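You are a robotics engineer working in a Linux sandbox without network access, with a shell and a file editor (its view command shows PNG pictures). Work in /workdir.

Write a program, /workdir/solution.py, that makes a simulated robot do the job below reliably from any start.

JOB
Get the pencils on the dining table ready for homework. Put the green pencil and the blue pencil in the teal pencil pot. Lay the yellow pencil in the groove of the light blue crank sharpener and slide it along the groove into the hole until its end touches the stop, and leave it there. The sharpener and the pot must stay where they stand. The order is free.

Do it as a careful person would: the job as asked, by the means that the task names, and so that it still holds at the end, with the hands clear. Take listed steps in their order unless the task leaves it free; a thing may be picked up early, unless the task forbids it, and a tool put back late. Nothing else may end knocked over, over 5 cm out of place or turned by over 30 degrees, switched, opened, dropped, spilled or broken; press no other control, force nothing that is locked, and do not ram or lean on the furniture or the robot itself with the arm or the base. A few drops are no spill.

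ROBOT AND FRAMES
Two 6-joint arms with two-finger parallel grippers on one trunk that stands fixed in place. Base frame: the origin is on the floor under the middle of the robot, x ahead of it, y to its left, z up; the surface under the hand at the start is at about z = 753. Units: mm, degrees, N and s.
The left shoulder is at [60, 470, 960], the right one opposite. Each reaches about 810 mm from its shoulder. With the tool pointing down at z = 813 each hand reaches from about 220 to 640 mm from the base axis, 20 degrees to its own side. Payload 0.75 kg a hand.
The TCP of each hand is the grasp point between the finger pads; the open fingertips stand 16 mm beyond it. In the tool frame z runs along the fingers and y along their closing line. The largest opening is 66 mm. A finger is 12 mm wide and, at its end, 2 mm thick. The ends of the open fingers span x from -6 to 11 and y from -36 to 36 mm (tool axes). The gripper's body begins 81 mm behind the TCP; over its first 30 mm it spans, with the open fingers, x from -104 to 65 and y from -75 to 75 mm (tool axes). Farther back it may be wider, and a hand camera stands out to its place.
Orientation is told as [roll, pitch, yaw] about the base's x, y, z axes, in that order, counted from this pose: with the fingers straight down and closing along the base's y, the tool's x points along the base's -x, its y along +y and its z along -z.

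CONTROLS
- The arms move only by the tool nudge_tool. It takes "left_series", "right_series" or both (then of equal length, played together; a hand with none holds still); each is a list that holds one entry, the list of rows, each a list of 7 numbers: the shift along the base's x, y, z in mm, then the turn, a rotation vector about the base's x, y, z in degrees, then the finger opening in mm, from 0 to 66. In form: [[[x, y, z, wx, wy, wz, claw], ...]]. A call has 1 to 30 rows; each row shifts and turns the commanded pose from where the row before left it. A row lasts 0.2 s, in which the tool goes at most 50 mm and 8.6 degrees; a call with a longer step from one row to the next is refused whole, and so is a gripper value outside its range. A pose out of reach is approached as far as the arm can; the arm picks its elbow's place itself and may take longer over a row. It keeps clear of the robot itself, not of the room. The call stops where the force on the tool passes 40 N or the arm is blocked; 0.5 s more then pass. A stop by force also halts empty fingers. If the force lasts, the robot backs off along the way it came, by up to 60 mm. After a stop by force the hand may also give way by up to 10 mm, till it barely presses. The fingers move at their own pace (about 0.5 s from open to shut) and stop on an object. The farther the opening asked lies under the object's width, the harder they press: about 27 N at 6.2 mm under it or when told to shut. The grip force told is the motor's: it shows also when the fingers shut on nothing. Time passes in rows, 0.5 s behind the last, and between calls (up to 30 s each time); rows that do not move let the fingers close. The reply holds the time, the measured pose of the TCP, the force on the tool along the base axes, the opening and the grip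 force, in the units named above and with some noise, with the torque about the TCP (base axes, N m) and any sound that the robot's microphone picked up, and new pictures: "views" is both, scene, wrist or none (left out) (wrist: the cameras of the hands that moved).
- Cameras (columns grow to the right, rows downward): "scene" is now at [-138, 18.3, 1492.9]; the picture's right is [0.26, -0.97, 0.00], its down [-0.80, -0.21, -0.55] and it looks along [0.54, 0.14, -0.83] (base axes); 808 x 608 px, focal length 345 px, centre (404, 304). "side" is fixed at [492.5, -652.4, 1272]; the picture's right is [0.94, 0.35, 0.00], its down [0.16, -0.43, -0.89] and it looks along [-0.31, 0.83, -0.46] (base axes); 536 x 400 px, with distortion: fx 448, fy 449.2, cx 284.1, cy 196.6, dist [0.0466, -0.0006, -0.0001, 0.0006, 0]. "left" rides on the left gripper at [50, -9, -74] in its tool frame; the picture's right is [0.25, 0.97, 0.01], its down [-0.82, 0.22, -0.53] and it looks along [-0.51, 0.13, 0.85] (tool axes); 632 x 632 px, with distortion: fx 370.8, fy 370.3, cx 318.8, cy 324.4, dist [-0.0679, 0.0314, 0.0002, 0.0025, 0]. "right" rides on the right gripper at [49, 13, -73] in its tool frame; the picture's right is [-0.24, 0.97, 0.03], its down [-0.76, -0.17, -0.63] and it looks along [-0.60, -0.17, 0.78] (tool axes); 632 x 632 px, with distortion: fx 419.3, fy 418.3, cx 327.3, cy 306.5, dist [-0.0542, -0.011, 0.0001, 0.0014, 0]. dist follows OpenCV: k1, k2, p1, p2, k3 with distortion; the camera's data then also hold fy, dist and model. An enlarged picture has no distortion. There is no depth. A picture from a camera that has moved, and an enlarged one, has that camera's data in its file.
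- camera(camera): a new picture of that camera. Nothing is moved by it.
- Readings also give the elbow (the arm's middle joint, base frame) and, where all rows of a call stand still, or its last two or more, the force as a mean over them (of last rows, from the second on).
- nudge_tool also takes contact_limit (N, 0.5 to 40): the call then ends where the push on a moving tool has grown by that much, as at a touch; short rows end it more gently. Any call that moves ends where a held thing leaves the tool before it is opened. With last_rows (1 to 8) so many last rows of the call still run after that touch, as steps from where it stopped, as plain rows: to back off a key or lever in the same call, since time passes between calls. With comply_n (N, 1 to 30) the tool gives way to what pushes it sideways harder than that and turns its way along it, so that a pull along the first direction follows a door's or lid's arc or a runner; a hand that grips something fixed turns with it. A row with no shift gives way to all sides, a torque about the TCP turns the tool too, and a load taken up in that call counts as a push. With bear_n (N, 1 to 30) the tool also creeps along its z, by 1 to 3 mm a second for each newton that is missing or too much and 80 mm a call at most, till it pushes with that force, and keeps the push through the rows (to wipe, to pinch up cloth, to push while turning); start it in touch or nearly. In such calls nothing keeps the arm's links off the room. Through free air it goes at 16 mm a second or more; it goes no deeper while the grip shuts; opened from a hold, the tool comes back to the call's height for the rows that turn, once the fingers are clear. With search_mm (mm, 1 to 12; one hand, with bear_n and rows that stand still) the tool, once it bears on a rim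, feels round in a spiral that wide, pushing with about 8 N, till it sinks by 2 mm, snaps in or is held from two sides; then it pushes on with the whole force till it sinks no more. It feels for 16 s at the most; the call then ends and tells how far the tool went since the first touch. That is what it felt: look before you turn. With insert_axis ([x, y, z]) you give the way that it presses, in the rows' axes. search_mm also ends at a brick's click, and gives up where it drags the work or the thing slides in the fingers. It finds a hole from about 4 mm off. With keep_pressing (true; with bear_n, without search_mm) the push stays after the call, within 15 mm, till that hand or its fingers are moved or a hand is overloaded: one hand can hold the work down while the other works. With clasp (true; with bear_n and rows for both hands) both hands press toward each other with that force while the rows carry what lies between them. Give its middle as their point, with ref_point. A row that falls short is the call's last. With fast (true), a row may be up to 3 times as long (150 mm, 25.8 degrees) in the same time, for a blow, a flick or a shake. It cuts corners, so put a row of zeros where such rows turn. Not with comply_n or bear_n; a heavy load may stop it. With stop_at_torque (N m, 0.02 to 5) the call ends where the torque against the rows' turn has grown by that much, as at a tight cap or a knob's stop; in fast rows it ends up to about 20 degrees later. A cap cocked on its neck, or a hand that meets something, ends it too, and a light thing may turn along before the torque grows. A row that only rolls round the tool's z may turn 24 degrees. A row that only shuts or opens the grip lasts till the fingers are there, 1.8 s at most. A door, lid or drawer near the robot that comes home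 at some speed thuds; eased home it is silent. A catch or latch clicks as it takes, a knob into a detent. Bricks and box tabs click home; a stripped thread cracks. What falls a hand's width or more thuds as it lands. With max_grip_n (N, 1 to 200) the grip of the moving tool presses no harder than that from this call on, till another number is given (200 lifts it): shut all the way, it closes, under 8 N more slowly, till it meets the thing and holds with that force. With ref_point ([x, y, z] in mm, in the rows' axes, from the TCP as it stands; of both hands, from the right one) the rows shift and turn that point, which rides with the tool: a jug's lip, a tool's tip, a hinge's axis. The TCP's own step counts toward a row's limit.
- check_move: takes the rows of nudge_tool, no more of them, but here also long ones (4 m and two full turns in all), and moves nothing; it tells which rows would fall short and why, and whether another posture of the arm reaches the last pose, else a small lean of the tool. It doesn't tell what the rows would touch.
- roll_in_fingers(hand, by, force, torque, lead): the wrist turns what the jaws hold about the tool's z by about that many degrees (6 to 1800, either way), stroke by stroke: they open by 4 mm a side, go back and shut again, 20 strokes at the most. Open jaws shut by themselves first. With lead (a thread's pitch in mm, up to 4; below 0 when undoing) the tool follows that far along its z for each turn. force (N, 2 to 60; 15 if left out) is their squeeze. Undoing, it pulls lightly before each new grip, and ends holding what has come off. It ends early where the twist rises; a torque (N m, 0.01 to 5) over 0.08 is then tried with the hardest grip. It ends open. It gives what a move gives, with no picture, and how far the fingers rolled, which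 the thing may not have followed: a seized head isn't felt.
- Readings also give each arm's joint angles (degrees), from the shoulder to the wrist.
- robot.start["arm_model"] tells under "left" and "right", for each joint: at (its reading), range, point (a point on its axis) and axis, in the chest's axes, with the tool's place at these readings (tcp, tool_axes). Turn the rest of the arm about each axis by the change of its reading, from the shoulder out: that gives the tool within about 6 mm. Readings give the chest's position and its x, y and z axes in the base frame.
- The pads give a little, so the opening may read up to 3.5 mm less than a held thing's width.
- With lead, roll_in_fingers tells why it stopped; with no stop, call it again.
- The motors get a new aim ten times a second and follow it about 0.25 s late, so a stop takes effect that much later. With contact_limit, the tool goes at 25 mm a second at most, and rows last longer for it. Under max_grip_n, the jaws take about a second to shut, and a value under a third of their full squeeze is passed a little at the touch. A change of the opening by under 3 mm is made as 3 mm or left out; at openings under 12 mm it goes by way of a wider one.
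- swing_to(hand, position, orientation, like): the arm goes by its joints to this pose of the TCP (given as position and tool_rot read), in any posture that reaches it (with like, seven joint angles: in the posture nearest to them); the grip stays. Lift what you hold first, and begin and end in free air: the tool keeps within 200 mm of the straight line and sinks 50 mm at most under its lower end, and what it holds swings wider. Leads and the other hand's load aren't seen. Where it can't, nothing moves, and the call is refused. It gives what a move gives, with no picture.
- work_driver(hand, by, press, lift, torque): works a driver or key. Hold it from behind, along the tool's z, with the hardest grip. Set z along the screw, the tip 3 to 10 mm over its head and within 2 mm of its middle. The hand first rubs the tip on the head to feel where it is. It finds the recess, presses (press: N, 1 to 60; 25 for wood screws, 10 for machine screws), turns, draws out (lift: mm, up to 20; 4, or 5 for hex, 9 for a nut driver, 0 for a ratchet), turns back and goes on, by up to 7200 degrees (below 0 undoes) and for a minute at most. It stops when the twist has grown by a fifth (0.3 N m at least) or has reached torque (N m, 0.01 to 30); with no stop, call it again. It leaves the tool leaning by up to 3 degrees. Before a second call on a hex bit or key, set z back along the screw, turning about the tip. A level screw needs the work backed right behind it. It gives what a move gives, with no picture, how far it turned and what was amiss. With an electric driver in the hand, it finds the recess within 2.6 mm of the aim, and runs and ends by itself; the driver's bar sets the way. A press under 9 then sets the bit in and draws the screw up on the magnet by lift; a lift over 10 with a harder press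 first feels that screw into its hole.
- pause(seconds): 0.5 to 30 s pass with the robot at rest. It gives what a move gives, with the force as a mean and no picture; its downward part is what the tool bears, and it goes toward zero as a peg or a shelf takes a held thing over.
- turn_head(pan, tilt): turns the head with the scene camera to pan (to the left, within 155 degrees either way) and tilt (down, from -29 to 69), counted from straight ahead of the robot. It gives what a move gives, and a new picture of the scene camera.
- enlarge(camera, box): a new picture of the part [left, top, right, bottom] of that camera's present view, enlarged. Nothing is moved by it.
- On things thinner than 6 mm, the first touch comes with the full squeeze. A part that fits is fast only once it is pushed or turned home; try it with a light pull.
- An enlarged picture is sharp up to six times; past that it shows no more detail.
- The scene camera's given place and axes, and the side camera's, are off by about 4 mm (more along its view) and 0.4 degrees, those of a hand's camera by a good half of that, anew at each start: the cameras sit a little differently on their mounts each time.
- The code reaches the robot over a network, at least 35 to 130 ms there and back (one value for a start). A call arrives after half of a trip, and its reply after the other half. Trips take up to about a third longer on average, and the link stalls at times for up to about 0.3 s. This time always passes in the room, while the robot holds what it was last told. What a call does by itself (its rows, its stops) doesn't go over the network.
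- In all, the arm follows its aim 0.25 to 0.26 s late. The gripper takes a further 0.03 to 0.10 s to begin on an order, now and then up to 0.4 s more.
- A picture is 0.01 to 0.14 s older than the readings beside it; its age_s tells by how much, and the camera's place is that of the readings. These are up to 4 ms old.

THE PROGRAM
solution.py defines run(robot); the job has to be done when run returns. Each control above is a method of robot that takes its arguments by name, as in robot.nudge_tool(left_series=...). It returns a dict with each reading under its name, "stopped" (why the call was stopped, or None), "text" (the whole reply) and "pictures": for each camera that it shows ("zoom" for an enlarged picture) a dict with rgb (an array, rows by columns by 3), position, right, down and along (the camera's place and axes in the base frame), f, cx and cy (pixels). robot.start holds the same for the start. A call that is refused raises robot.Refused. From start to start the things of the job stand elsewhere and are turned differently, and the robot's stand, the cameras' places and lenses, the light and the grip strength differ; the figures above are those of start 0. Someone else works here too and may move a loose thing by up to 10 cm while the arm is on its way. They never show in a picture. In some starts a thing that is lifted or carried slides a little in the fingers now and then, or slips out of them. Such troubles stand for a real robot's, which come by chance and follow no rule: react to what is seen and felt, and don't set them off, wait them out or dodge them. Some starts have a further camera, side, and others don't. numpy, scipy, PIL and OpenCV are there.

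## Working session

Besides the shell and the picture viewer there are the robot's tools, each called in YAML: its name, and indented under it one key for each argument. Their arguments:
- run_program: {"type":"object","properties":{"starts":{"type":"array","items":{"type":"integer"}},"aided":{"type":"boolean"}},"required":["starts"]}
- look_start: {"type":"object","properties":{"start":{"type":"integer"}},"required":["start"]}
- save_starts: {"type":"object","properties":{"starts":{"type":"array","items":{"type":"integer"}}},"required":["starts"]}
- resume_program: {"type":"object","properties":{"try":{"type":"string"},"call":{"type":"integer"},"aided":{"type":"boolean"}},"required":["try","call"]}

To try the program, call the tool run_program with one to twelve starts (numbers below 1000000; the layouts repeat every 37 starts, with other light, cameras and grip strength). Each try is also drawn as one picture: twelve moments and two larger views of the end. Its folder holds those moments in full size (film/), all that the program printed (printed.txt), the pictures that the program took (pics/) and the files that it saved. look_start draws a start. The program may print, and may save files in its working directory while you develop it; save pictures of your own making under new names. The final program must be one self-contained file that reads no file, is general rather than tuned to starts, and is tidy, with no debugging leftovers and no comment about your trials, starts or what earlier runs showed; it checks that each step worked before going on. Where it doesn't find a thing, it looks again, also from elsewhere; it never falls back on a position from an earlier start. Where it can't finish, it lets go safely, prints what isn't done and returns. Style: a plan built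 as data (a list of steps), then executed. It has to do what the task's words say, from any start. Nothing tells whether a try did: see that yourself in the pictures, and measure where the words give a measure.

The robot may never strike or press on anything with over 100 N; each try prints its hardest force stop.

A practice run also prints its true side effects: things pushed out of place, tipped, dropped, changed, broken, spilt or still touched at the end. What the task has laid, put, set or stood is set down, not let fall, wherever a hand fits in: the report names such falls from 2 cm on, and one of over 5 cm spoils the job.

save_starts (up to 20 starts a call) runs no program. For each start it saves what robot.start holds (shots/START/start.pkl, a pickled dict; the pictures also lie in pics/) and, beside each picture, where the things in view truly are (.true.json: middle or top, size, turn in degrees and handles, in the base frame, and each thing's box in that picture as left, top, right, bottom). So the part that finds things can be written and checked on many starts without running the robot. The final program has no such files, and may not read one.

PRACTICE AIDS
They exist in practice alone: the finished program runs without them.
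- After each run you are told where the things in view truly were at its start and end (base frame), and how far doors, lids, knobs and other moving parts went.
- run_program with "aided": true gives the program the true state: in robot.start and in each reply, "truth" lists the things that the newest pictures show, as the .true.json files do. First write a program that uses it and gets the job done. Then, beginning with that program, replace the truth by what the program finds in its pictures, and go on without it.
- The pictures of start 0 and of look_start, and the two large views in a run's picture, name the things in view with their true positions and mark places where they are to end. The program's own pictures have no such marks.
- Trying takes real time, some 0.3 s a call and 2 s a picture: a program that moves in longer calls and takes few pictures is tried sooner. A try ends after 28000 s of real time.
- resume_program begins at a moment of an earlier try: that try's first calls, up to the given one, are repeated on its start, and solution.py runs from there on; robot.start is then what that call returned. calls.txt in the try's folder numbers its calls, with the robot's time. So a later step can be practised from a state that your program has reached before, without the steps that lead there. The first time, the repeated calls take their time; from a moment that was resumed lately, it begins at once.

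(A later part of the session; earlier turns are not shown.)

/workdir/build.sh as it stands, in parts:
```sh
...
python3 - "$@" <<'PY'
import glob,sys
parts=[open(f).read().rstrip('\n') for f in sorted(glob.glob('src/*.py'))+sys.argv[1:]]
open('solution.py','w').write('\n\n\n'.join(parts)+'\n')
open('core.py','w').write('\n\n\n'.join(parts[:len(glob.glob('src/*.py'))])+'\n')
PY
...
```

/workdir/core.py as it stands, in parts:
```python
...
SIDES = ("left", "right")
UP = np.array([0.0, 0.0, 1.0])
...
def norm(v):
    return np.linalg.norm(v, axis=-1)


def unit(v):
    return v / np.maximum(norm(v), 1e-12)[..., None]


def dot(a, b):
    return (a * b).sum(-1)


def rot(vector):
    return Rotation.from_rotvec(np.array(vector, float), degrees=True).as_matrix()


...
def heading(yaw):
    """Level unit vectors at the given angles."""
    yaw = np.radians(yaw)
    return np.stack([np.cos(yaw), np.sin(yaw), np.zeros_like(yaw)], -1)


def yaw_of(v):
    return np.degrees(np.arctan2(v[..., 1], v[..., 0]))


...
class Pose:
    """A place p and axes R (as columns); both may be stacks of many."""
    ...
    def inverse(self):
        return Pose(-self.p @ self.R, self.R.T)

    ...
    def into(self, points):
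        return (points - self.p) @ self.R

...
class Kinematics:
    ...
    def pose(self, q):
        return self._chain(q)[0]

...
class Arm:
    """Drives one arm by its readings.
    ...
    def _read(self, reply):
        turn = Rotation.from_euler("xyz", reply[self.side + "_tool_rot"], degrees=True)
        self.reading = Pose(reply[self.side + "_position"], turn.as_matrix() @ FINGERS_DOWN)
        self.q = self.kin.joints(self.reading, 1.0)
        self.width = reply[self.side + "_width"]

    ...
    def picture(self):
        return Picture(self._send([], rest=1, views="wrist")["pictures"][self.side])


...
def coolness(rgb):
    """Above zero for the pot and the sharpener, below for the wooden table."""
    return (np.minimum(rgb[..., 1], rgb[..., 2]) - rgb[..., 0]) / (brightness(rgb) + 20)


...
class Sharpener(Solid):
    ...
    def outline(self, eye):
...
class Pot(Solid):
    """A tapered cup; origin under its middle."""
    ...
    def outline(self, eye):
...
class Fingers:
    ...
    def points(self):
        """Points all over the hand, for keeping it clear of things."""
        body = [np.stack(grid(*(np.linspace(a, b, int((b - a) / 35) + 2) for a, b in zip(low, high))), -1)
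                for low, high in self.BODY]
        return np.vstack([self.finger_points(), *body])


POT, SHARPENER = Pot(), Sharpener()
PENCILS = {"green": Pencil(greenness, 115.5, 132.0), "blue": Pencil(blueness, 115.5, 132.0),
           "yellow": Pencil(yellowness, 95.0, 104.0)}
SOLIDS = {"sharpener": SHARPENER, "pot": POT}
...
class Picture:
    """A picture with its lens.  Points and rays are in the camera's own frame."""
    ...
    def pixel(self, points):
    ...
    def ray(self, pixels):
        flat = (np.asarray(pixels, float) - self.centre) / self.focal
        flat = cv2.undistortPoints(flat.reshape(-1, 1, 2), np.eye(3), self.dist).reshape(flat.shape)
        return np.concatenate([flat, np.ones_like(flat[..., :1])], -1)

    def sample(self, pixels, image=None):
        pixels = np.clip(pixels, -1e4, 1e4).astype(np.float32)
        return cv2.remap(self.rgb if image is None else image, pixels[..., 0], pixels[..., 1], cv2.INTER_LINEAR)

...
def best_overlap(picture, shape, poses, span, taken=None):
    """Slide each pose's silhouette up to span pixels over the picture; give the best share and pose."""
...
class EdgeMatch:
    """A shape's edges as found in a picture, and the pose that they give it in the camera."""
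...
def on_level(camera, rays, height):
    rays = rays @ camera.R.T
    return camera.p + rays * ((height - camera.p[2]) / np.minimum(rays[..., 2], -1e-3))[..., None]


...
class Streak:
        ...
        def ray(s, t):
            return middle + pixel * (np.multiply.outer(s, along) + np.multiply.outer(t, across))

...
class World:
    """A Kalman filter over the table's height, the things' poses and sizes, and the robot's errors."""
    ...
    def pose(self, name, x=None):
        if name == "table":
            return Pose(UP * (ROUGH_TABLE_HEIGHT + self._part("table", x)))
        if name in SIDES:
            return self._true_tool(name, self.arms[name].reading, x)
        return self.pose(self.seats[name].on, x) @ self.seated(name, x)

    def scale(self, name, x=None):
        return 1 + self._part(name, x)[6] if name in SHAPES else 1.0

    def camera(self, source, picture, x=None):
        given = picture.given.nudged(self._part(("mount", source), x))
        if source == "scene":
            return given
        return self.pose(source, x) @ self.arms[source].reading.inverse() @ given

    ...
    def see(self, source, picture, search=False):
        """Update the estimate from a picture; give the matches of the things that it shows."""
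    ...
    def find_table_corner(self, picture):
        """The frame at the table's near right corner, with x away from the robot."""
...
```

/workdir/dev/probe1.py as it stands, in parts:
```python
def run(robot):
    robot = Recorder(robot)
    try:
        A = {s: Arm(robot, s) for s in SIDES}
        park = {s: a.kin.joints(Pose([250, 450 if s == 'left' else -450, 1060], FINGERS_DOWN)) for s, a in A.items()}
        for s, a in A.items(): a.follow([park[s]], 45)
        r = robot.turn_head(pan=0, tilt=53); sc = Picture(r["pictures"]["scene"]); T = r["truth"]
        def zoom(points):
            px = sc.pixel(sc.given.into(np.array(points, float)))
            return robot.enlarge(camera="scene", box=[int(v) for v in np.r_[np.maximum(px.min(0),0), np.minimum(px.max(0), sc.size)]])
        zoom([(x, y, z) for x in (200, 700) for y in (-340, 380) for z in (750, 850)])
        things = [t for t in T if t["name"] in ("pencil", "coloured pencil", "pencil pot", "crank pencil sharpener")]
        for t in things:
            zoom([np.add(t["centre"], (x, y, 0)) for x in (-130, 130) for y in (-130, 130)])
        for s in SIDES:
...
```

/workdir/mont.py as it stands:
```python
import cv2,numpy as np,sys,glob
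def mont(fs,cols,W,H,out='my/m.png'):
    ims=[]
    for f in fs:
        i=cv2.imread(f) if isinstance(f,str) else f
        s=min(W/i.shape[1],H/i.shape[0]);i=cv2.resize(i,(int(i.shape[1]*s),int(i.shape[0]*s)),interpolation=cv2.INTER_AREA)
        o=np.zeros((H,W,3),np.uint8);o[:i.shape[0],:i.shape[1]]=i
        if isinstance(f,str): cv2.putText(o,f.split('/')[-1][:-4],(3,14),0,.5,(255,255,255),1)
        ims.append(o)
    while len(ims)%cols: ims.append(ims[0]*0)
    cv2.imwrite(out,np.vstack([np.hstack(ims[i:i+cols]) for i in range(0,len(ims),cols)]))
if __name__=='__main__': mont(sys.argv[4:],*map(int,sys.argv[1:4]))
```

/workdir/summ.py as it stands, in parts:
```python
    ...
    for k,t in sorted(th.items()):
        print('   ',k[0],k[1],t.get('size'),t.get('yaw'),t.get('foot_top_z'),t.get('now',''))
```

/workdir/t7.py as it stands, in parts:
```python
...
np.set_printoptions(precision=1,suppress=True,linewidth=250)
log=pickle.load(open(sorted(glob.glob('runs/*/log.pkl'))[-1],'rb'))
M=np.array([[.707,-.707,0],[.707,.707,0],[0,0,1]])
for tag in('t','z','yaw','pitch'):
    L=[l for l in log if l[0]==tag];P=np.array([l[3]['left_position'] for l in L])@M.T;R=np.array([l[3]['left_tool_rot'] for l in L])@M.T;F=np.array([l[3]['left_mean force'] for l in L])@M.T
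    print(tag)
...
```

run_program:
  starts: [0,1,2,3,5,9,11,12]
  aided: true

```text
start 0: the program ran to its end; ended at 46 s after 28 calls; force stops 0; side effects: none; picture: runs/009_start0/film.png
truly, at the start (base frame, mm): coloured pencil middle [411.0, -106.0, 756.0], turned 126.0 degrees; pencil pot middle [402.0, 11.0, 800.0], turned -25.0 degrees; coloured pencil middle [336.0, -84.0, 756.0], turned -106.0 degrees; pencil middle [415.0, 116.0, 756.0], turned -53.0 degrees; sharpener bore top [422.0, 210.0, 803.0], turned -101.0 degrees; crank pencil sharpener middle [443.0, 206.0, 803.0], turned -101.0 degrees; sharpener crank middle [546.0, 186.0, 793.0], turned to -0.0 degrees (shut 0.0, open 360.0)
truly, at the end (base frame, mm): coloured pencil middle [411.0, -106.0, 756.0], turned 126.0 degrees; pencil pot middle [402.0, 11.0, 800.0], turned -25.0 degrees; coloured pencil middle [336.0, -84.0, 756.0], turned -106.0 degrees; pencil middle [415.0, 116.0, 756.0], turned -53.0 degrees; sharpener bore top [422.0, 210.0, 803.0], turned -101.0 degrees; crank pencil sharpener middle [443.0, 206.0, 803.0], turned -101.0 degrees
truly, parts that move: sharpener crank turns from 0 (shut) to 360 (open) degrees: -0 at the start, -0 to -0 on the way, -0 at the end
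left pencil 0.0 84.73338739085521
   [-1.06 -1.75  0.1 ]
right coloured pencil 0.0 159.2916671630224
   [-0.73 -0.18  0.6 ]
   [-1.23 -0.58 -0.4 ]
right coloured pencil 0.0 72.7727895561394
   [-0.75 -1.18  0.5 ]

start 1: the program ran to its end; ended at 35 s after 22 calls; force stops 0; side effects: none; picture: runs/009_start1/film.png
truly, at the start (base frame, mm): coloured pencil middle [430.0, -181.0, 744.0], turned -90.0 degrees; pencil pot middle [499.0, -79.0, 788.0], turned -85.0 degrees; coloured pencil middle [383.0, -141.0, 744.0], turned -67.0 degrees; pencil middle [469.0, -16.0, 744.0], turned 168.0 degrees; sharpener bore top [466.0, 137.0, 790.0], turned -101.0 degrees; crank pencil sharpener middle [487.0, 133.0, 790.0], turned -101.0 degrees; sharpener crank middle [591.0, 114.0, 781.0], turned to -0.0 degrees (shut 0.0, open 360.0)
truly, at the end (base frame, mm): coloured pencil middle [430.0, -181.0, 744.0], turned -90.0 degrees; pencil pot middle [499.0, -79.0, 788.0], turned -85.0 degrees; coloured pencil middle [351.0, -61.0, 744.0], turned -67.0 degrees; pencil middle [469.0, -16.0, 744.0], turned 168.0 degrees; sharpener bore top [466.0, 137.0, 790.0], turned -101.0 degrees
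truly, parts that move: sharpener crank turns from 0 (shut) to 360 (open) degrees: -0 at the start, -0 to -0 on the way, -0 at the end
right coloured pencil 0.0 88.23831367382311
   [-1.7 -0.3 -0.4]
right coloured pencil 0.0 135.66440188614777
   [-2.24 -0.86  2.1 ]
   [-1.74 -0.26 -0.7 ]
right pencil inf 56.02575489040514

start 2: the program ran to its end; ended at 61 s after 33 calls; force stops 0; side effects: none; picture: runs/009_start2/film.png
truly, at the start (base frame, mm): coloured pencil middle [387.0, -180.0, 754.0], turned -174.0 degrees; pencil pot middle [433.0, -21.0, 798.0], turned 35.0 degrees; coloured pencil middle [289.0, -10.0, 754.0], turned 82.0 degrees; pencil middle [302.0, 125.0, 754.0], turned -8.0 degrees; sharpener bore top [439.0, 143.0, 800.0], turned -73.0 degrees; crank pencil sharpener middle [459.0, 150.0, 800.0], turned -73.0 degrees; sharpener crank middle [560.0, 181.0, 790.0], turned to -0.0 degrees (shut 0.0, open 360.0)
truly, at the end (base frame, mm): coloured pencil middle [387.0, -180.0, 754.0], turned -174.0 degrees; pencil pot middle [433.0, -21.0, 798.0], turned 35.0 degrees; coloured pencil middle [289.0, -10.0, 754.0], turned 82.0 degrees; pencil middle [343.0, 64.0, 754.0], turned -10.0 degrees; sharpener bore top [439.0, 143.0, 800.0], turned -73.0 degrees
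truly, parts that move: sharpener crank turns from 0 (shut) to 360 (open) degrees: -0 at the start, -0 to -0 on the way, -0 at the end
left pencil 0.0 223.23982284234467
   [-3.03  1.87  0.9 ]
   [ 0.27  0.97 -0.1 ]
right coloured pencil 0.0 154.08895129901182
   [-3.04 -0.51 -1.3 ]
   [-1.64 -1.41 -3.4 ]
right coloured pencil 0.2772103315250933 154.68002428082517
   [-1.26 -1.26  3.  ]
   [ 0.14 -0.36 -0.7 ]

start 3: the program ran to its end; ended at 58 s after 33 calls; force stops 0; side effects: none; picture: runs/009_start3/film.png
truly, at the start (base frame, mm): coloured pencil middle [407.0, -142.0, 758.0], turned -99.0 degrees; pencil pot middle [357.0, 55.0, 802.0], turned -144.0 degrees; coloured pencil middle [332.0, -21.0, 758.0], turned -160.0 degrees; pencil middle [290.0, 195.0, 758.0], turned -90.0 degrees; sharpener bore top [404.0, 198.0, 804.0], turned -89.0 degrees; crank pencil sharpener middle [426.0, 199.0, 804.0], turned -89.0 degrees; sharpener crank middle [531.0, 202.0, 795.0], turned to -0.0 degrees (shut 0.0, open 360.0)
truly, at the end (base frame, mm): coloured pencil middle [407.0, -142.0, 758.0], turned -99.0 degrees; pencil pot middle [357.0, 55.0, 802.0], turned -144.0 degrees; coloured pencil middle [332.0, -21.0, 758.0], turned -160.0 degrees; pencil middle [290.0, 195.0, 758.0], turned -90.0 degrees; sharpener bore top [404.0, 198.0, 804.0], turned -89.0 degrees; crank pencil sharpener middle [426.0, 199.0, 804.0], turned -89.0 degrees
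truly, parts that move: sharpener crank turns from 0 (shut) to 360 (open) degrees: -0 at the start, -0 to -0 on the way, -0 at the end
left pencil 0.0 125.39936203984452
   [-1.5 -0.8  1.9]
   [-0.6  1.3 -0.1]
right coloured pencil 0.0 161.13109350633826
   [-4.85  2.78 -1.9 ]
   [-2.35 -0.92 -1.3 ]
right coloured pencil 0.0 115.15932251782945
   [-1.43 -3.33  5.7 ]
   [-0.03  1.37 -0.4 ]

start 5: the program ran to its end; ended at 49 s after 31 calls; force stops 0; side effects: none; picture: runs/009_start5/film.png
truly, at the start (base frame, mm): coloured pencil middle [442.0, -235.0, 758.0], turned -104.0 degrees; pencil pot middle [533.0, -146.0, 802.0], turned -90.0 degrees; coloured pencil middle [339.0, -213.0, 758.0], turned 90.0 degrees; pencil middle [400.0, 10.0, 758.0], turned -115.0 degrees; sharpener bore top [525.0, 42.0, 804.0], turned -106.0 degrees; crank pencil sharpener middle [546.0, 36.0, 804.0], turned -106.0 degrees
truly, at the end (base frame, mm): coloured pencil middle [442.0, -235.0, 758.0], turned -104.0 degrees; pencil pot middle [533.0, -146.0, 802.0], turned -90.0 degrees; coloured pencil middle [339.0, -213.0, 758.0], turned 90.0 degrees; pencil middle [400.0, 10.0, 758.0], turned -115.0 degrees; sharpener bore top [525.0, 42.0, 804.0], turned -106.0 degrees
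truly, parts that move: sharpener crank turns from 0 (shut) to 360 (open) degrees: -0 at the start, -0 to -0 on the way, -0 at the end
left pencil 0.7227423160314989 221.29833584033545
   [-1.87  0.19  0.9 ]
   [ 0.03 -0.51 -1.6 ]
right coloured pencil 0.0 90.68685714598038
   [-3.27  1.2  -1.3 ]
   [-1.37  0.1  -1.2 ]
right coloured pencil 0.0 195.02820308868152
   [-2.   0.   0.8]
   [-0.6 -0.8  0. ]

start 9: the program ran to its end; ended at 59 s after 31 calls; force stops 0; side effects: none; picture: runs/009_start9/film.png
truly, at the start (base frame, mm): coloured pencil middle [357.0, -93.0, 757.0], turned -93.0 degrees; pencil pot middle [506.0, -14.0, 801.0], turned -170.0 degrees; coloured pencil middle [421.0, -52.0, 757.0], turned -68.0 degrees; pencil middle [465.0, 90.0, 757.0], turned 38.0 degrees; sharpener bore top [475.0, 215.0, 804.0], turned -101.0 degrees; crank pencil sharpener middle [496.0, 211.0, 804.0], turned -101.0 degrees; sharpener crank middle [600.0, 191.0, 794.0], turned to -0.0 degrees (shut 0.0, open 360.0)
truly, at the end (base frame, mm): coloured pencil middle [357.0, -93.0, 757.0], turned -93.0 degrees; pencil pot middle [506.0, -14.0, 801.0], turned -170.0 degrees; coloured pencil middle [421.0, -52.0, 757.0], turned -68.0 degrees; pencil middle [465.0, 90.0, 757.0], turned 38.0 degrees; sharpener bore top [475.0, 215.0, 804.0], turned -101.0 degrees
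truly, parts that move: sharpener crank turns from 0 (shut) to 360 (open) degrees: -0 at the start, -0 to -0 on the way, -0 at the end
left pencil 0.33761167343159026 107.21947597126413
   [-3.01  2.33  0.6 ]
   [-1.71  0.83 -2.4 ]
right coloured pencil 0.0 150.0071987331737
   [-3.66 -1.04  1.4 ]
   [-2.26 -0.14 -1.  ]
right coloured pencil 0.0 105.81490465487096
   [-1.81 -1.92  0.5 ]
   [ 1.49  0.78 -0.4 ]

start 11: the program ran to its end; ended at 57 s after 32 calls; force stops 0; side effects: none; picture: runs/009_start11/film.png
truly, at the start (base frame, mm): coloured pencil middle [457.0, -33.0, 754.0], turned 172.0 degrees; pencil pot middle [471.0, 82.0, 798.0], turned 74.0 degrees; coloured pencil middle [315.0, -51.0, 754.0], turned 104.0 degrees; pencil middle [403.0, 141.0, 754.0], turned 175.0 degrees; sharpener bore top [436.0, 219.0, 800.0], turned -85.0 degrees; crank pencil sharpener middle [458.0, 221.0, 800.0], turned -85.0 degrees; sharpener crank middle [563.0, 231.0, 791.0], turned to -0.0 degrees (shut 0.0, open 360.0)
truly, at the end (base frame, mm): coloured pencil middle [457.0, -33.0, 754.0], turned 172.0 degrees; pencil pot middle [471.0, 82.0, 798.0], turned 74.0 degrees; coloured pencil middle [315.0, -51.0, 754.0], turned 104.0 degrees; pencil middle [403.0, 141.0, 754.0], turned 175.0 degrees; sharpener bore top [436.0, 219.0, 800.0], turned -85.0 degrees; crank pencil sharpener middle [458.0, 221.0, 800.0], turned -85.0 degrees
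truly, parts that move: sharpener crank turns from 0 (shut) to 360 (open) degrees: -0 at the start, -0 to -0 on the way, -0 at the end
left pencil 0.0 65.61194156645696
   [-0.87  1.66 -1.6 ]
right coloured pencil 1.7866407335171037 124.21244525845867
   [-6.06 -5.84 -3.5 ]
   [3.44 2.66 5.8 ]
right coloured pencil 0.0 229.81969996679783
   [-1.47 -4.5   1.6 ]
   [2.23 1.3  0.6 ]

start 12: the program ran to its end; ended at 62 s after 32 calls; force stops 0; side effects: none; picture: runs/009_start12/film.png
truly, at the start (base frame, mm): coloured pencil middle [332.0, -191.0, 752.0], turned -64.0 degrees; pencil pot middle [365.0, -71.0, 796.0], turned 96.0 degrees; coloured pencil middle [279.0, 12.0, 752.0], turned -35.0 degrees; pencil middle [390.0, -11.0, 752.0], turned -11.0 degrees; sharpener bore top [430.0, 103.0, 798.0], turned -80.0 degrees; crank pencil sharpener middle [451.0, 107.0, 798.0], turned -80.0 degrees; sharpener crank middle [555.0, 125.0, 788.0], turned to -0.0 degrees (shut 0.0, open 360.0)
truly, at the end (base frame, mm): coloured pencil middle [332.0, -191.0, 752.0], turned -64.0 degrees; pencil pot middle [365.0, -71.0, 796.0], turned 96.0 degrees; coloured pencil middle [279.0, 12.0, 752.0], turned -35.0 degrees; pencil middle [390.0, -11.0, 752.0], turned -11.0 degrees; sharpener bore top [430.0, 103.0, 798.0], turned -80.0 degrees
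truly, parts that move: sharpener crank turns from 0 (shut) to 360 (open) degrees: -0 at the start, -0 to -0 on the way, -0 at the end
left coloured pencil 0.0 166.1055943743108
   [-1.9   2.24  3.1 ]
   [-0.1   3.04 -1.4 ]
right coloured pencil 0.0 94.44273638075676
   [-3.3  -1.54  0.  ]
   [-1.1  -0.14 -0.2 ]
right pencil 0.4363976694295478 67.01294269971491
   [-2.82 -3.49 -4.3 ]
```

```bash
cd /workdir && cat > off.py <<'EOF'
import pickle, cv2, numpy as np, time, sys, types
from core import *
import core
from mont import mont
np.set_printoptions(precision=2, suppress=True, linewidth=200)
def load(d):
    log, events = pickle.load(open(d + '/log.pkl', 'rb'))
    return log, events
def pic(d, log, i, cam=None):
    ps = log[i][2]['pictures']; cam = cam or next(iter(ps))
    return Picture({**ps[cam], 'rgb': cv2.imread(f'{d}/pics/{i:03d}_{cam}.png')[..., ::-1]})
def fake_arms(log):
    rb = types.SimpleNamespace(start=log[0][2])
    return {s: Arm(rb, s) for s in SIDES}
def truth_at(log, i):
    for j in range(i, -1, -1):
        if log[j][2].get('truth'): return log[j][2]['truth']
def overlay(world, source, picture, matches, k=1):
    im = np.ascontiguousarray(picture.rgb[..., ::-1].clip(0, 255).astype(np.uint8))
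    im = cv2.resize(im, None, fx=k, fy=k)
    cam = world.camera(source, picture)
    P = lambda p: tuple(int(v) for v in np.clip(((p + .5) * k - .5) * 16, -1e6, 1e6))
    for n in world.seats:
        seen = cam.inverse() @ world.pose(n)
        if n in SOLIDS:
            for p in picture.pixel(seen.out(SOLIDS[n].outline(seen.inverse().p).points * world.scale(n))): cv2.circle(im, P(p), 16, (255, 0, 255), -1, 16, 4)
        else:
            s = PENCILS[n]; pts = picture.pixel(seen.out(np.array([[0, 0, 0], [s.painted, 0, 0], [s.length, 0, 0]]) * world.scale(n)))
            cv2.line(im, P(pts[0]), P(pts[2]), (255, 0, 255), 1, 16, 4)
            for p in pts: cv2.circle(im, P(p), 40, (255, 255, 255), 1, 16, 4)
    for n, m in matches.items():
        if isinstance(m, EdgeMatch):
            for p in m.pixels: cv2.circle(im, P(p), 20, (0, 255, 0), -1, 16, 4)
        else:
            for a, b in picture.pixel(m.sides): cv2.line(im, P(a), P(b), (255, 255, 0), 1, 16, 4)
            for p, o in zip(picture.pixel(m.ends), m.open): cv2.circle(im, P(p), 40, (0, 255, 0) if o else (0, 0, 255), -1, 16, 4)
    return im
TN = {'pot': 'pencil pot', 'sharpener': 'crank pencil sharpener', 'yellow': 'pencil', 'green': 'coloured pencil', 'blue': 'coloured pencil'}
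def errors(world, truth):
    out = []
    for n in world.seats:
        p = world.pose(n); c = p.p if n in SOLIDS else p.out([PENCILS[n].length / 2, 0, 0])
        ts = [t for t in truth if t['name'] == TN[n]]
        if not ts: continue
        t = min(ts, key=lambda t: norm(np.array(t['centre']) - c))
        tc = np.array(t['centre']); 
        if n in SOLIDS: tc[2] = t['foot_top_z'][0]
        if norm(c - tc) > 40 and n in('green','blue') and len(ts)<2: continue
        dy = (yaw_of(p.R[:, 0]) - t['yaw'] - (90 if n == 'sharpener' else 0) + 180) % 360 - 180
        out.append('%s(%s%s)' % (n[0], ' '.join('%.1f' % v for v in c - tc), '' if n == 'pot' else ' |%.1f' % dy))
    return ' '.join(out)
if __name__ == '__main__':
  for d in sys.argv[1:]:
    log, _ = load(d); A = fake_arms(log); W = World(A); ims = []; nz = 0
    for i, (name, kw, r) in enumerate(log):
        if 'left_position' in r:
            for a in A.values(): a._read(r)
        if not r['pictures'] or name in ('start', 'turn_head'): continue
        p = pic(d, log, i); src = 'scene' if name == 'enlarge' else next(iter(r['pictures']))
        t = time.time(); m = W.see(src, p, search=nz == 0)
        if nz == 0: W.find_table_corner(p); print(d, 'corner', W.corner.p, yaw_of(W.corner.R[:, 0]))
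        nz += 1
        print(i, src, '%.1fs' % (time.time() - t), ''.join(k[0] for k in m), errors(W, truth_at(log, i)))
        im = overlay(W, src, p, m); cv2.putText(im, str(i), (5, 25), 0, 1, (255, 255, 255), 2); ims.append(im); cv2.imwrite(f'my/o{i}.png', im)
    mont(ims, 4, 500, 420)
EOF
python3 off.py runs/009_start3
```

```text
[ WARN:0@0.416] global loadsave.cpp:275 findDecoder imread_('runs/009_start3/pics/004_zoom.png'): can't open/read file: check file path/integrity
Traceback (most recent call last):
  File "/workdir/off.py", line 59, in <module>
    p = pic(d, log, i); src = 'scene' if name == 'enlarge' else next(iter(r['pictures']))
  File "/workdir/off.py", line 11, in pic
    return Picture({**ps[cam], 'rgb': cv2.imread(f'{d}/pics/{i:03d}_{cam}.png')[..., ::-1]})
                                      ~~~~~~~~~~~~~~~~~~~~~~~~~~~~~~~~~~~~~~~~~^^^^^^^^^^^
TypeError: 'NoneType' object is not subscriptable
```

```bash
cd /workdir && ls runs/009_start3/pics | grep png | tr '\n' ' '; cat runs/009_start3/calls.txt | tr '\n' ';'; python3 -c "
import pickle
log,_=pickle.load(open('runs/009_start3/log.pkl','rb'))
print([(i,l[0],list(l[2]['pictures'])) for i,l in enumerate(log)])"
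```

```text
000_left.png 000_right.png 000_scene.png 000_side.png 004_scene.png 005_zoom.png 006_zoom.png 007_zoom.png 008_zoom.png 009_zoom.png 010_zoom.png 012_left.png 015_left.png 017_left.png 023_right.png 026_right.png 028_right.png 033_right.png 035_right.png 038_right.png 1 2.2 s nudge_tool;2 5.4 s nudge_tool;3 6.5 s turn_head;4 6.6 s enlarge;5 6.6 s enlarge;6 6.7 s enlarge;7 6.8 s enlarge;8 6.9 s enlarge;9 6.9 s enlarge;10 11.1 s nudge_tool;11 11.9 s nudge_tool;12 14.3 s nudge_tool;13 15.0 s nudge_tool;14 16.6 s nudge_tool;15 17.4 s nudge_tool;16 19.4 s nudge_tool;17 23.5 s nudge_tool;18 27.5 s nudge_tool;19 28.3 s nudge_tool;20 30.6 s nudge_tool;21 31.4 s nudge_tool;22 33.0 s nudge_tool;23 33.8 s nudge_tool;24 35.8 s nudge_tool;25 40.9 s nudge_tool;26 41.7 s nudge_tool;27 44.3 s nudge_tool;28 45.0 s nudge_tool;29 46.6 s nudge_tool;30 47.4 s nudge_tool;31 49.4 s nudge_tool;32 56.0 s nudge_tool;33 57.9 s nudge_tool;[(0, 'start', ['scene', 'right', 'left', 'side']), (1, 'nudge_tool', []), (2, 'nudge_tool', []), (3, 'turn_head', ['scene']), (4, 'enlarge', ['zoom']), (5, 'enlarge', ['zoom']), (6, 'enlarge', ['zoom']), (7, 'enlarge', ['zoom']), (8, 'enlarge', ['zoom']), (9, 'enlarge', ['zoom']), (10, 'nudge_tool', []), (11, 'nudge_tool', ['left']), (12, 'nudge_tool', []), (13, 'nudge_tool', ['left']), (14, 'nudge_tool', []), (15, 'nudge_tool', ['left']), (16, 'nudge_tool', []), (17, 'nudge_tool', []), (18, 'nudge_tool', []), (19, 'nudge_tool', ['right']), (20, 'nudge_tool', []), (21, 'nudge_tool', ['right']), (22, 'nudge_tool', []), (23, 'nudge_tool', ['right']), (24, 'nudge_tool', []), (25, 'nudge_tool', []), (26, 'nudge_tool', ['right']), (27, 'nudge_tool', []), (28, 'nudge_tool', ['right']), (29, 'nudge_tool', []), (30, 'nudge_tool', ['right']), (31, 'nudge_tool',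 []), (32, 'nudge_tool', []), (33, 'nudge_tool', [])]
```

```bash
cd /workdir && python3 - <<'EOF'
s=open('off.py').read()
s=s.replace("""    return Picture({**ps[cam], 'rgb': cv2.imread(f'{d}/pics/{i:03d}_{cam}.png')[..., ::-1]})""","""    import glob
    fs = sorted(glob.glob(f'{d}/pics/*_{cam}.png'), key=lambda f: int(f.split('/')[-1].split('_')[0]))
    k = sum(cam in l[2]['pictures'] for l in log[i:])
    return Picture({**ps[cam], 'rgb': cv2.imread(fs[-k])[..., ::-1]})""")
open('off.py','w').write(s)
EOF
python3 off.py runs/009_start3
```

```text
runs/009_start3 corner [ 268.29 -232.77    0.  ] 4.43483865080816
4 scene 0.4s pgby p(4.9 0.2 -4.2) g(4.6 -4.3 -4.6 |0.2) b(3.5 -0.8 -4.6 |-0.4) y(2.8 1.5 -4.6 |0.2)
5 scene 0.1s gb p(4.4 0.3 -3.4) g(4.0 -3.8 -3.8 |0.1) b(2.9 -0.6 -3.8 |-0.4) y(2.3 1.3 -3.8 |0.2)
6 scene 0.2s pby p(4.0 1.0 -2.9) g(3.6 -2.9 -3.3 |0.1) b(2.6 0.3 -3.3 |-0.4) y(2.3 2.3 -3.3 |0.2)
7 scene 0.1s pgb p(4.0 1.0 -2.7) g(3.6 -2.8 -3.1 |0.1) b(2.6 0.3 -3.1 |-0.4) y(2.3 2.3 -3.1 |0.2)
8 scene 0.1s y p(3.5 0.9 -2.0) g(3.1 -2.7 -2.4 |0.1) b(2.2 0.3 -2.4 |-0.4) y(1.9 2.5 -2.4 |0.2)
9 scene 0.1s  p(3.5 0.9 -2.0) g(3.1 -2.7 -2.4 |0.1) b(2.2 0.3 -2.4 |-0.4) y(1.9 2.5 -2.4 |0.2)
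11 left 0.5s lpgby p(2.9 0.3 -1.5) g(2.3 -3.3 -1.9 |0.1) b(1.5 -0.3 -1.9 |-0.4) y(2.6 6.2 -1.9 |-180.0)
13 left 0.1s by p(2.4 -0.2 -0.8) g(1.5 -3.4 -1.2 |0.1) b(0.9 -0.6 -1.2 |-0.4) y(2.4 5.1 -1.2 |180.0)
15 left 0.2s b p(2.3 -0.3 -0.4) g(1.3 -3.4 -0.8 |0.0) b(0.7 -0.6 -0.8 |-0.4) y(2.4 5.0 -0.8 |179.9)
19 right 0.2s g p(1.9 -0.0 0.0) g(1.0 -3.0 -0.4 |0.0) b(0.4 -0.3 -0.4 |-0.4) y(2.1 5.3 -0.4 |179.9)
21 right 0.1s g p(2.6 -0.8 -0.6) g(1.6 -3.9 -1.0 |0.0) b(1.0 -1.1 -1.0 |-0.4) y(2.8 4.6 -1.0 |179.9)
23 right 0.0s g p(2.5 -0.8 -0.4) g(1.5 -3.9 -0.8 |0.0) b(0.9 -1.1 -0.8 |-0.5) y(2.8 4.6 -0.8 |179.9)
26 right 0.1s pb p(2.4 -0.9 -1.3) g(1.4 -4.0 -1.7 |-0.0) b(0.8 -1.2 -1.7 |-0.4) y(2.5 4.5 -1.7 |179.9)
28 right 0.1s b p(3.1 -1.5 -1.3) g(2.6 -4.9 -1.7 |0.0) b(1.8 -2.1 -1.7 |-0.4) y(3.0 3.8 -1.7 |-179.9)
30 right 0.0s b p(3.2 -1.7 -1.5) g(2.7 -5.1 -1.8 |0.1) b(1.9 -2.3 -1.9 |-0.4) y(3.0 3.6 -1.9 |-179.9)
```

View /workdir/my/m.png

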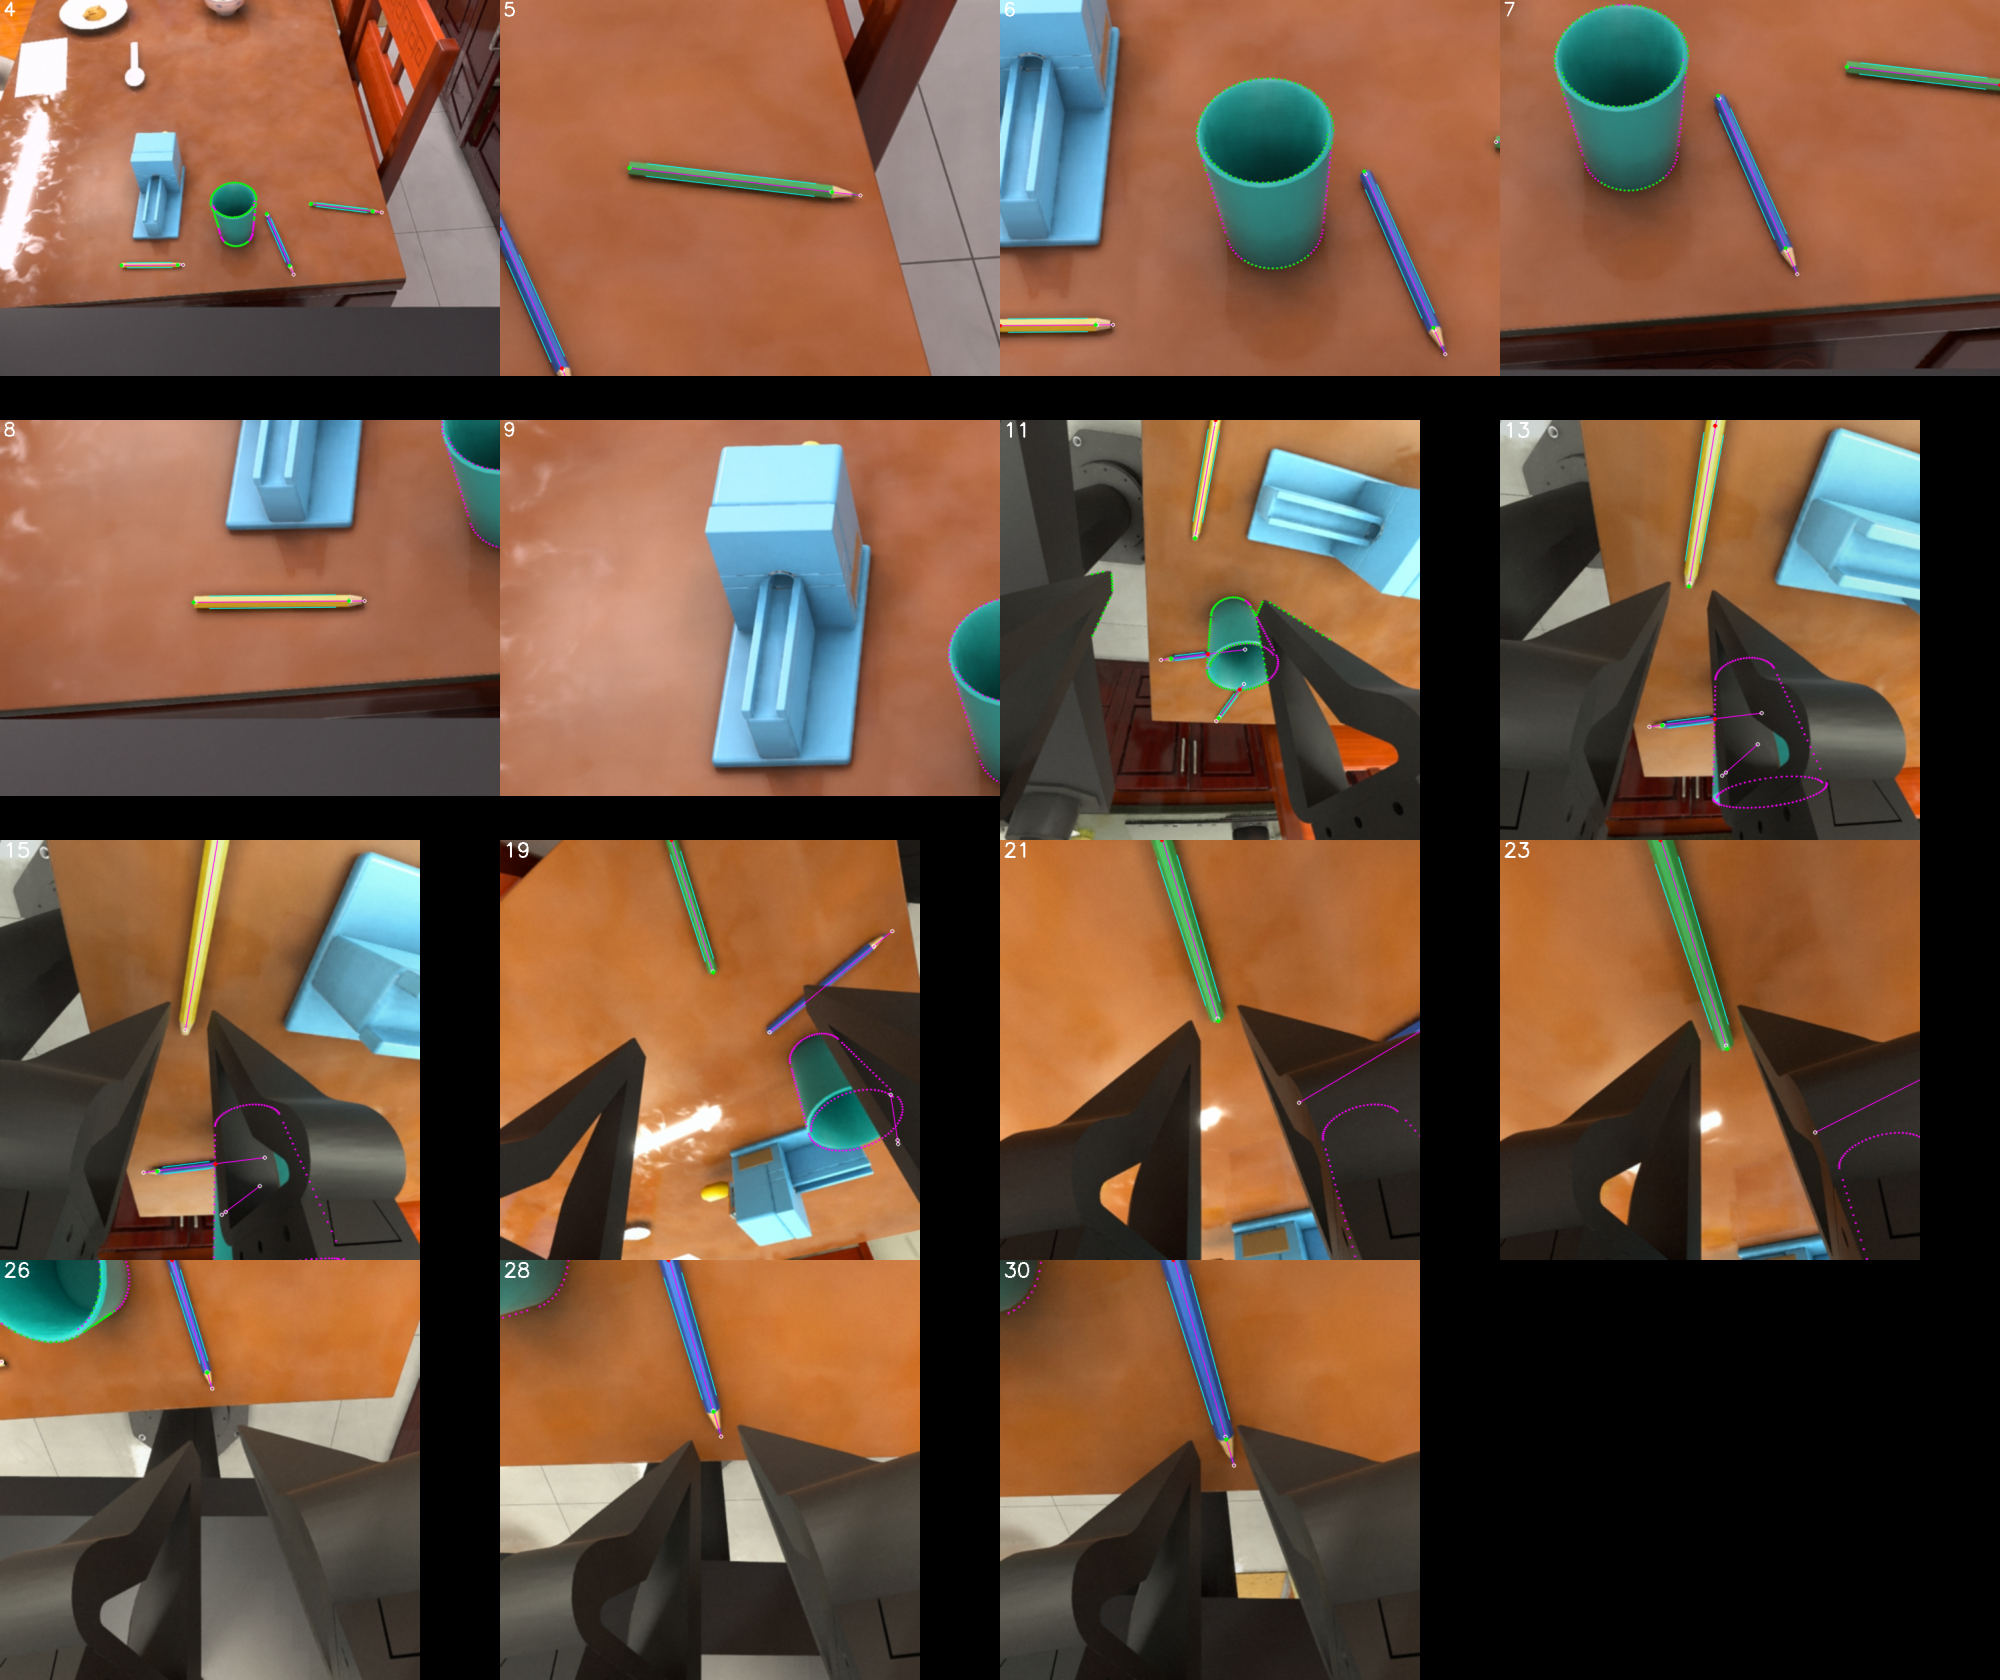

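```bash
cd /workdir && cat > t8.py <<'EOF'
from off import *
for s in (0,1,2,3,5,9,11,12):
    d=f'runs/009_start{s}'
    log,_=load(d);A=fake_arms(log);W=World(A);p=pic(d,log,4)
    camera=W.pose('table').inverse()@W.camera('scene',p);shape=SHARPENER
    cool = cv2.morphologyEx((coolness(p.rgb) > 0.15).astype(np.uint8), cv2.MORPH_OPEN, np.ones((15, 15)))
    _, lab, stats, middles = cv2.connectedComponentsWithStats(cool)
    for i in np.argsort(-stats[1:, cv2.CC_STAT_AREA])[:6] + 1:
        place = on_level(camera, p.ray(middles[i]), shape.MIDDLE[2])
        poses = [camera.inverse() @ Pose(place, rot(UP * yaw)) @ Pose(-shape.MIDDLE) for yaw in shape.YAWS]
        share, seen = best_overlap(p, shape, poses, 60, None)
        m=EdgeMatch(p, shape, seen, (20, 12, 7, 4, 3), np.array([0.03] * 3 + [0.3] * 3))
        print(s,stats[i,4],place,np.median(p.rgb[lab==i],0),np.percentile(coolness(p.rgb[lab==i]),[10,50]),'%.2f'%share,int(yaw_of((camera@seen).R[:,0])),m.good,len(m.points),'table',np.median(p.rgb[coolness(p.rgb)<-.2],0))
EOF
python3 t8.py
```

```text
0 11807 [443.66 196.92  45.  ] [ 83.64 163.97 189.84] [0.3  0.38] 0.78 -10 True 295 table [145.17  94.84  51.73]
0 5237 [413.12   5.98  45.  ] [ 26.2  106.54 106.26] [0.46 0.65] 0.10 179 False 74 table [145.17  94.84  51.73]
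1 10611 [475.49 127.28  45.  ] [ 79.8  151.29 184.93] [0.3  0.35] 0.79 -170 False 30 table [125.7   78.18  44.59]
1 4631 [499.29 -79.51  45.  ] [ 32.87 114.14 118.64] [0.46 0.6 ] 0.09 170 False 70 table [125.7   78.18  44.59]
2 11033 [465.78 156.03  45.  ] [ 80.46 164.54 178.53] [0.36 0.41] 0.79 -170 True 135 table [151.21  88.54  52.45]
2 4944 [452.8 -16.3  45. ] [ 32.85 106.68  99.47] [0.38 0.54] 0.13 -179 False 63 table [151.21  88.54  52.45]
3 11459 [424.58 195.32  45.  ] [101.31 170.63 212.27] [0.23 0.28] 0.74 -160 False 67 table [179.98 107.17  71.81]
3 5451 [368.76  53.31  45.  ] [ 41.3  113.25 107.48] [0.35 0.55] 0.28 92 False 52 table [179.98 107.17  71.81]
5 9687 [551.48  33.76  45.  ] [101.68 178.23 221.37] [0.29 0.32] 0.80 179 False 56 table [161.77  99.89  67.95]
5 4707 [ 549.24 -149.7    45.  ] [ 44.24 125.6  136.94] [0.42 0.54] 0.20 170 False 65 table [161.77  99.89  67.95]
9 10626 [502.29 200.67  45.  ] [ 80.02 145.15 180.63] [0.24 0.33] 0.72 -170 False 54 table [170.18 111.47  79.92]
9 4596 [522.6  -20.42  45.  ] [ 38.55 101.28 107.03] [0.36 0.5 ] 0.15 -179 False 57 table [170.18 111.47  79.92]
11 11027 [458.06 219.87  45.  ] [102.79 191.39 212.37] [0.28 0.37] 0.81 -160 False 53 table [174.32 105.57  68.72]
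11 4750 [484.13  85.51  45.  ] [ 41.97 128.58 120.34] [0.38 0.56] 0.23 112 False 77 table [174.32 105.57  68.72]
12 10870 [460.87 105.1   45.  ] [ 80.38 135.38 162.65] [0.27 0.3 ] 0.87 -170 True 115 table [141.16  84.54  52.48]
12 5170 [386.61 -76.03  45.  ] [31.81 77.73 79.64] [0.33 0.5 ] 0.05 170 False 28 table [141.16  84.54  52.48]
```

```bash
cd /workdir && cat > t9.py <<'EOF'
from off import *
import json
from scipy.optimize import least_squares
# silhouette fit of a free-profile surface of revolution
views=[]
def J(f): return Picture({**json.load(open(f+'.json')),'rgb':cv2.imread(f+'.png')[...,::-1]})
views.append((J('runs/002_start0/pics/007_zoom'),np.array([402,11,752.7])))
views.append((J('runs/002_start0/pics/006_zoom'),np.array([402,11,752.7])))
for s in (0,2,3,5,9):
    d=f'runs/009_start{s}';log,_=load(d);T=[t for t in log[3][2]['truth'] if t['name'] in ("pencil", "coloured pencil", "pencil pot", "crank pencil sharpener")]
    k=[t['name'] for t in T].index('pencil pot');views.append((pic(d,log,5+k),np.r_[T[k]['centre'][:2],T[k]['foot_top_z'][0]]))
H=np.array([0,3,8,16,30,50,70,88,95.]);data=[]
for p,c in views:
    sc=p.rgb[...,1]-p.rgb[...,0]
    m=(coolness(p.rgb)>0.1).astype(np.uint8);m=cv2.morphologyEx(m,cv2.MORPH_CLOSE,np.ones((5,5)));n,lab=cv2.connectedComponents(m);u=p.pixel(p.given.into(c+[0,0,30])).astype(int)
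    ct=max(cv2.findContours((lab==lab[u[1],u[0]]).astype(np.uint8),0,1)[0],key=len)[:,0].astype(float)
    t=unit(np.roll(ct,-5,0)-np.roll(ct,5,0));nr=t[:,::-1]*[1,-1];nr*=np.sign(dot(nr,ct-ct.mean(0)))[:,None]
    st=np.arange(-4,4.01,.25);col=p.sample(ct[:,None]+nr[:,None]*st[:,None]);dd=col[:,-1]-col[:,0]
    fr=dot(col-col[:,:1],dd[:,None])/dot(dd,dd)[:,None];off=4-np.clip(fr,0,1).mean(1)*8
    data.append(((ct+nr*off[:,None])[::3]))
ang=heading(np.arange(0,360,3.))
def res(z,split=False):
    r=z[:len(H)];out=[]
    for k,((p,c),e) in enumerate(zip(views,data)):
        o=z[len(H)+3*k:][:3]
        P=(ang[None]*r[:,None,None]+UP*H[:,None,None]).reshape(-1,3)+c+o
        px=p.pixel(p.given.into(P));dirs=heading(np.arange(0,360,.5))[:,:2]
        out.append((e@dirs.T-(px@dirs.T).max(0)).max(1));out.append(o/4)
    out.append(np.diff(np.diff(r)/np.diff(H))*3)
    return out if split else np.concatenate(out)
z=np.r_[30+7*H/95,np.zeros(3*len(views))]
f=least_squares(res,z,loss='soft_l1',f_scale=.5,max_nfev=40)
print(dict(zip(H,f.x[:len(H)].round(2))));print(f.x[len(H):].reshape(-1,3));print([r.std().round(2) for r in res(f.x,1)[::2]])
EOF
python3 t9.py; python3 mont.py 2 536 400 runs/002_start0/pics/007_zoom.png runs/009_start3/pics/033_right.png
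```

```text
{np.float64(0.0): np.float64(22.15), np.float64(3.0): np.float64(28.25), np.float64(8.0): np.float64(28.72), np.float64(16.0): np.float64(29.24), np.float64(30.0): np.float64(29.87), np.float64(50.0): np.float64(30.71), np.float64(70.0): np.float64(33.86), np.float64(88.0): np.float64(36.04), np.float64(95.0): np.float64(36.72)}
[[ 5.2   5.7  10.64]
 [-1.16 -4.97 -0.92]
 [-2.2  -4.99 -1.88]
 [ 4.02  4.87  3.19]
 [-2.09 -3.16 -1.51]
 [ 0.11 -0.17 -0.94]
 [-0.57 -6.14 -0.81]]
[np.float64(60.27), np.float64(1.38), np.float64(2.02), np.float64(3.27), np.float64(2.98), np.float64(1.85), np.float64(2.51), np.float64(2.04)]
```

View /workdir/my/m.png

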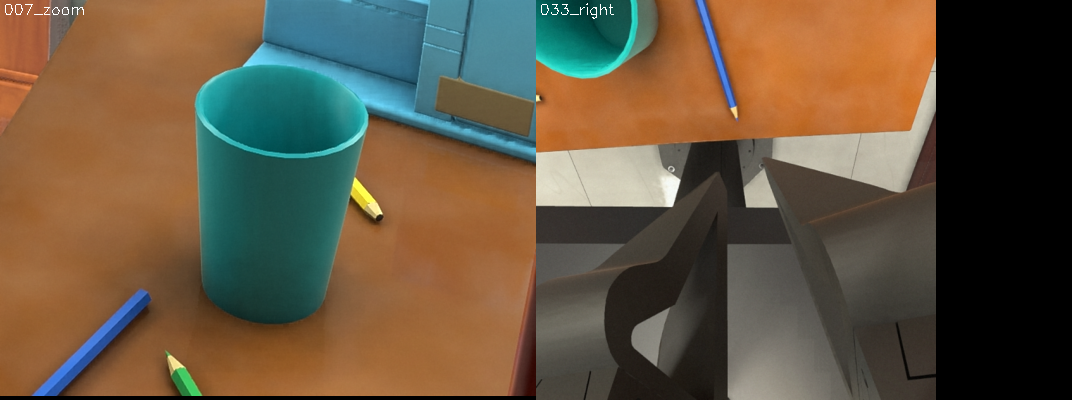

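```bash
cd /workdir && cat > t9.py <<'EOF'
from off import *
import json
views=[]
def J(f): return Picture({**json.load(open(f+'.json')),'rgb':cv2.imread(f+'.png')[...,::-1]})
views.append((J('runs/002_start0/pics/007_zoom'),np.array([402,11,752.7])))
views.append((J('runs/002_start0/pics/006_zoom'),np.array([402,11,752.7])))
for s in (0,1,2,3,5,9,11,12):
    d=f'runs/009_start{s}';log,_=load(d);T=[t for t in log[3][2]['truth'] if t['name'] in ("pencil", "coloured pencil", "pencil pot", "crank pencil sharpener")]
    k=[t['name'] for t in T].index('pencil pot');views.append((pic(d,log,5+k),np.r_[T[k]['centre'][:2],T[k]['foot_top_z'][0]]))
o0=Pot.outline
def outline(self,eye):
    o=o0(self,eye);o.points[o.points[:,2]<.01,2]=Z0;return o
Pot.outline=outline
for Z0 in (0,2,4):
  for F in (29,30,31,32,33):
    Pot.FOOT=F;n=[];sc=[];tl=[]
    for p,c in views:
        s0=p.given.inverse()@Pose(c)
        m=EdgeMatch(p,POT,s0,(20,12,7,4,3,3),np.array([0.03] * 3 + [3] * 3));n.append(len(m.points));sc.append(norm(s0.p)/norm(m.seen.p))
    print(Z0,F,n,sum(n),np.median(sc).round(3))
EOF
python3 t9.py
```

```text
0 29 [105, 117, 106, 107, 94, 94, 103, 94, 109, 87] 1016 0.99
0 30 [85, 112, 104, 98, 91, 91, 97, 94, 101, 85] 958 0.985
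0 31 [76, 101, 94, 87, 83, 85, 88, 84, 91, 79] 868 0.981
0 32 [69, 88, 82, 82, 78, 81, 80, 80, 85, 74] 799 0.976
0 33 [67, 80, 77, 71, 47, 77, 61, 76, 75, 41] 672 0.969
2 29 [85, 113, 104, 104, 93, 91, 101, 93, 105, 85] 974 0.995
2 30 [90, 110, 101, 98, 92, 93, 94, 92, 98, 84] 952 0.991
2 31 [73, 100, 96, 92, 89, 90, 94, 91, 94, 86] 905 0.987
2 32 [68, 93, 89, 83, 84, 88, 87, 88, 89, 81] 850 0.982
2 33 [63, 83, 81, 81, 79, 79, 80, 81, 80, 75] 782 0.978
4 29 [83, 112, 100, 76, 89, 77, 74, 73, 76, 84] 844 1.005
4 30 [74, 105, 97, 94, 91, 89, 93, 91, 89, 84] 907 0.996
4 31 [72, 99, 92, 90, 88, 89, 92, 86, 91, 84] 883 0.992
4 32 [66, 94, 92, 90, 87, 89, 87, 86, 90, 86] 867 0.988
4 33 [65, 90, 86, 87, 85, 86, 88, 88, 85, 82] 842 0.984
```

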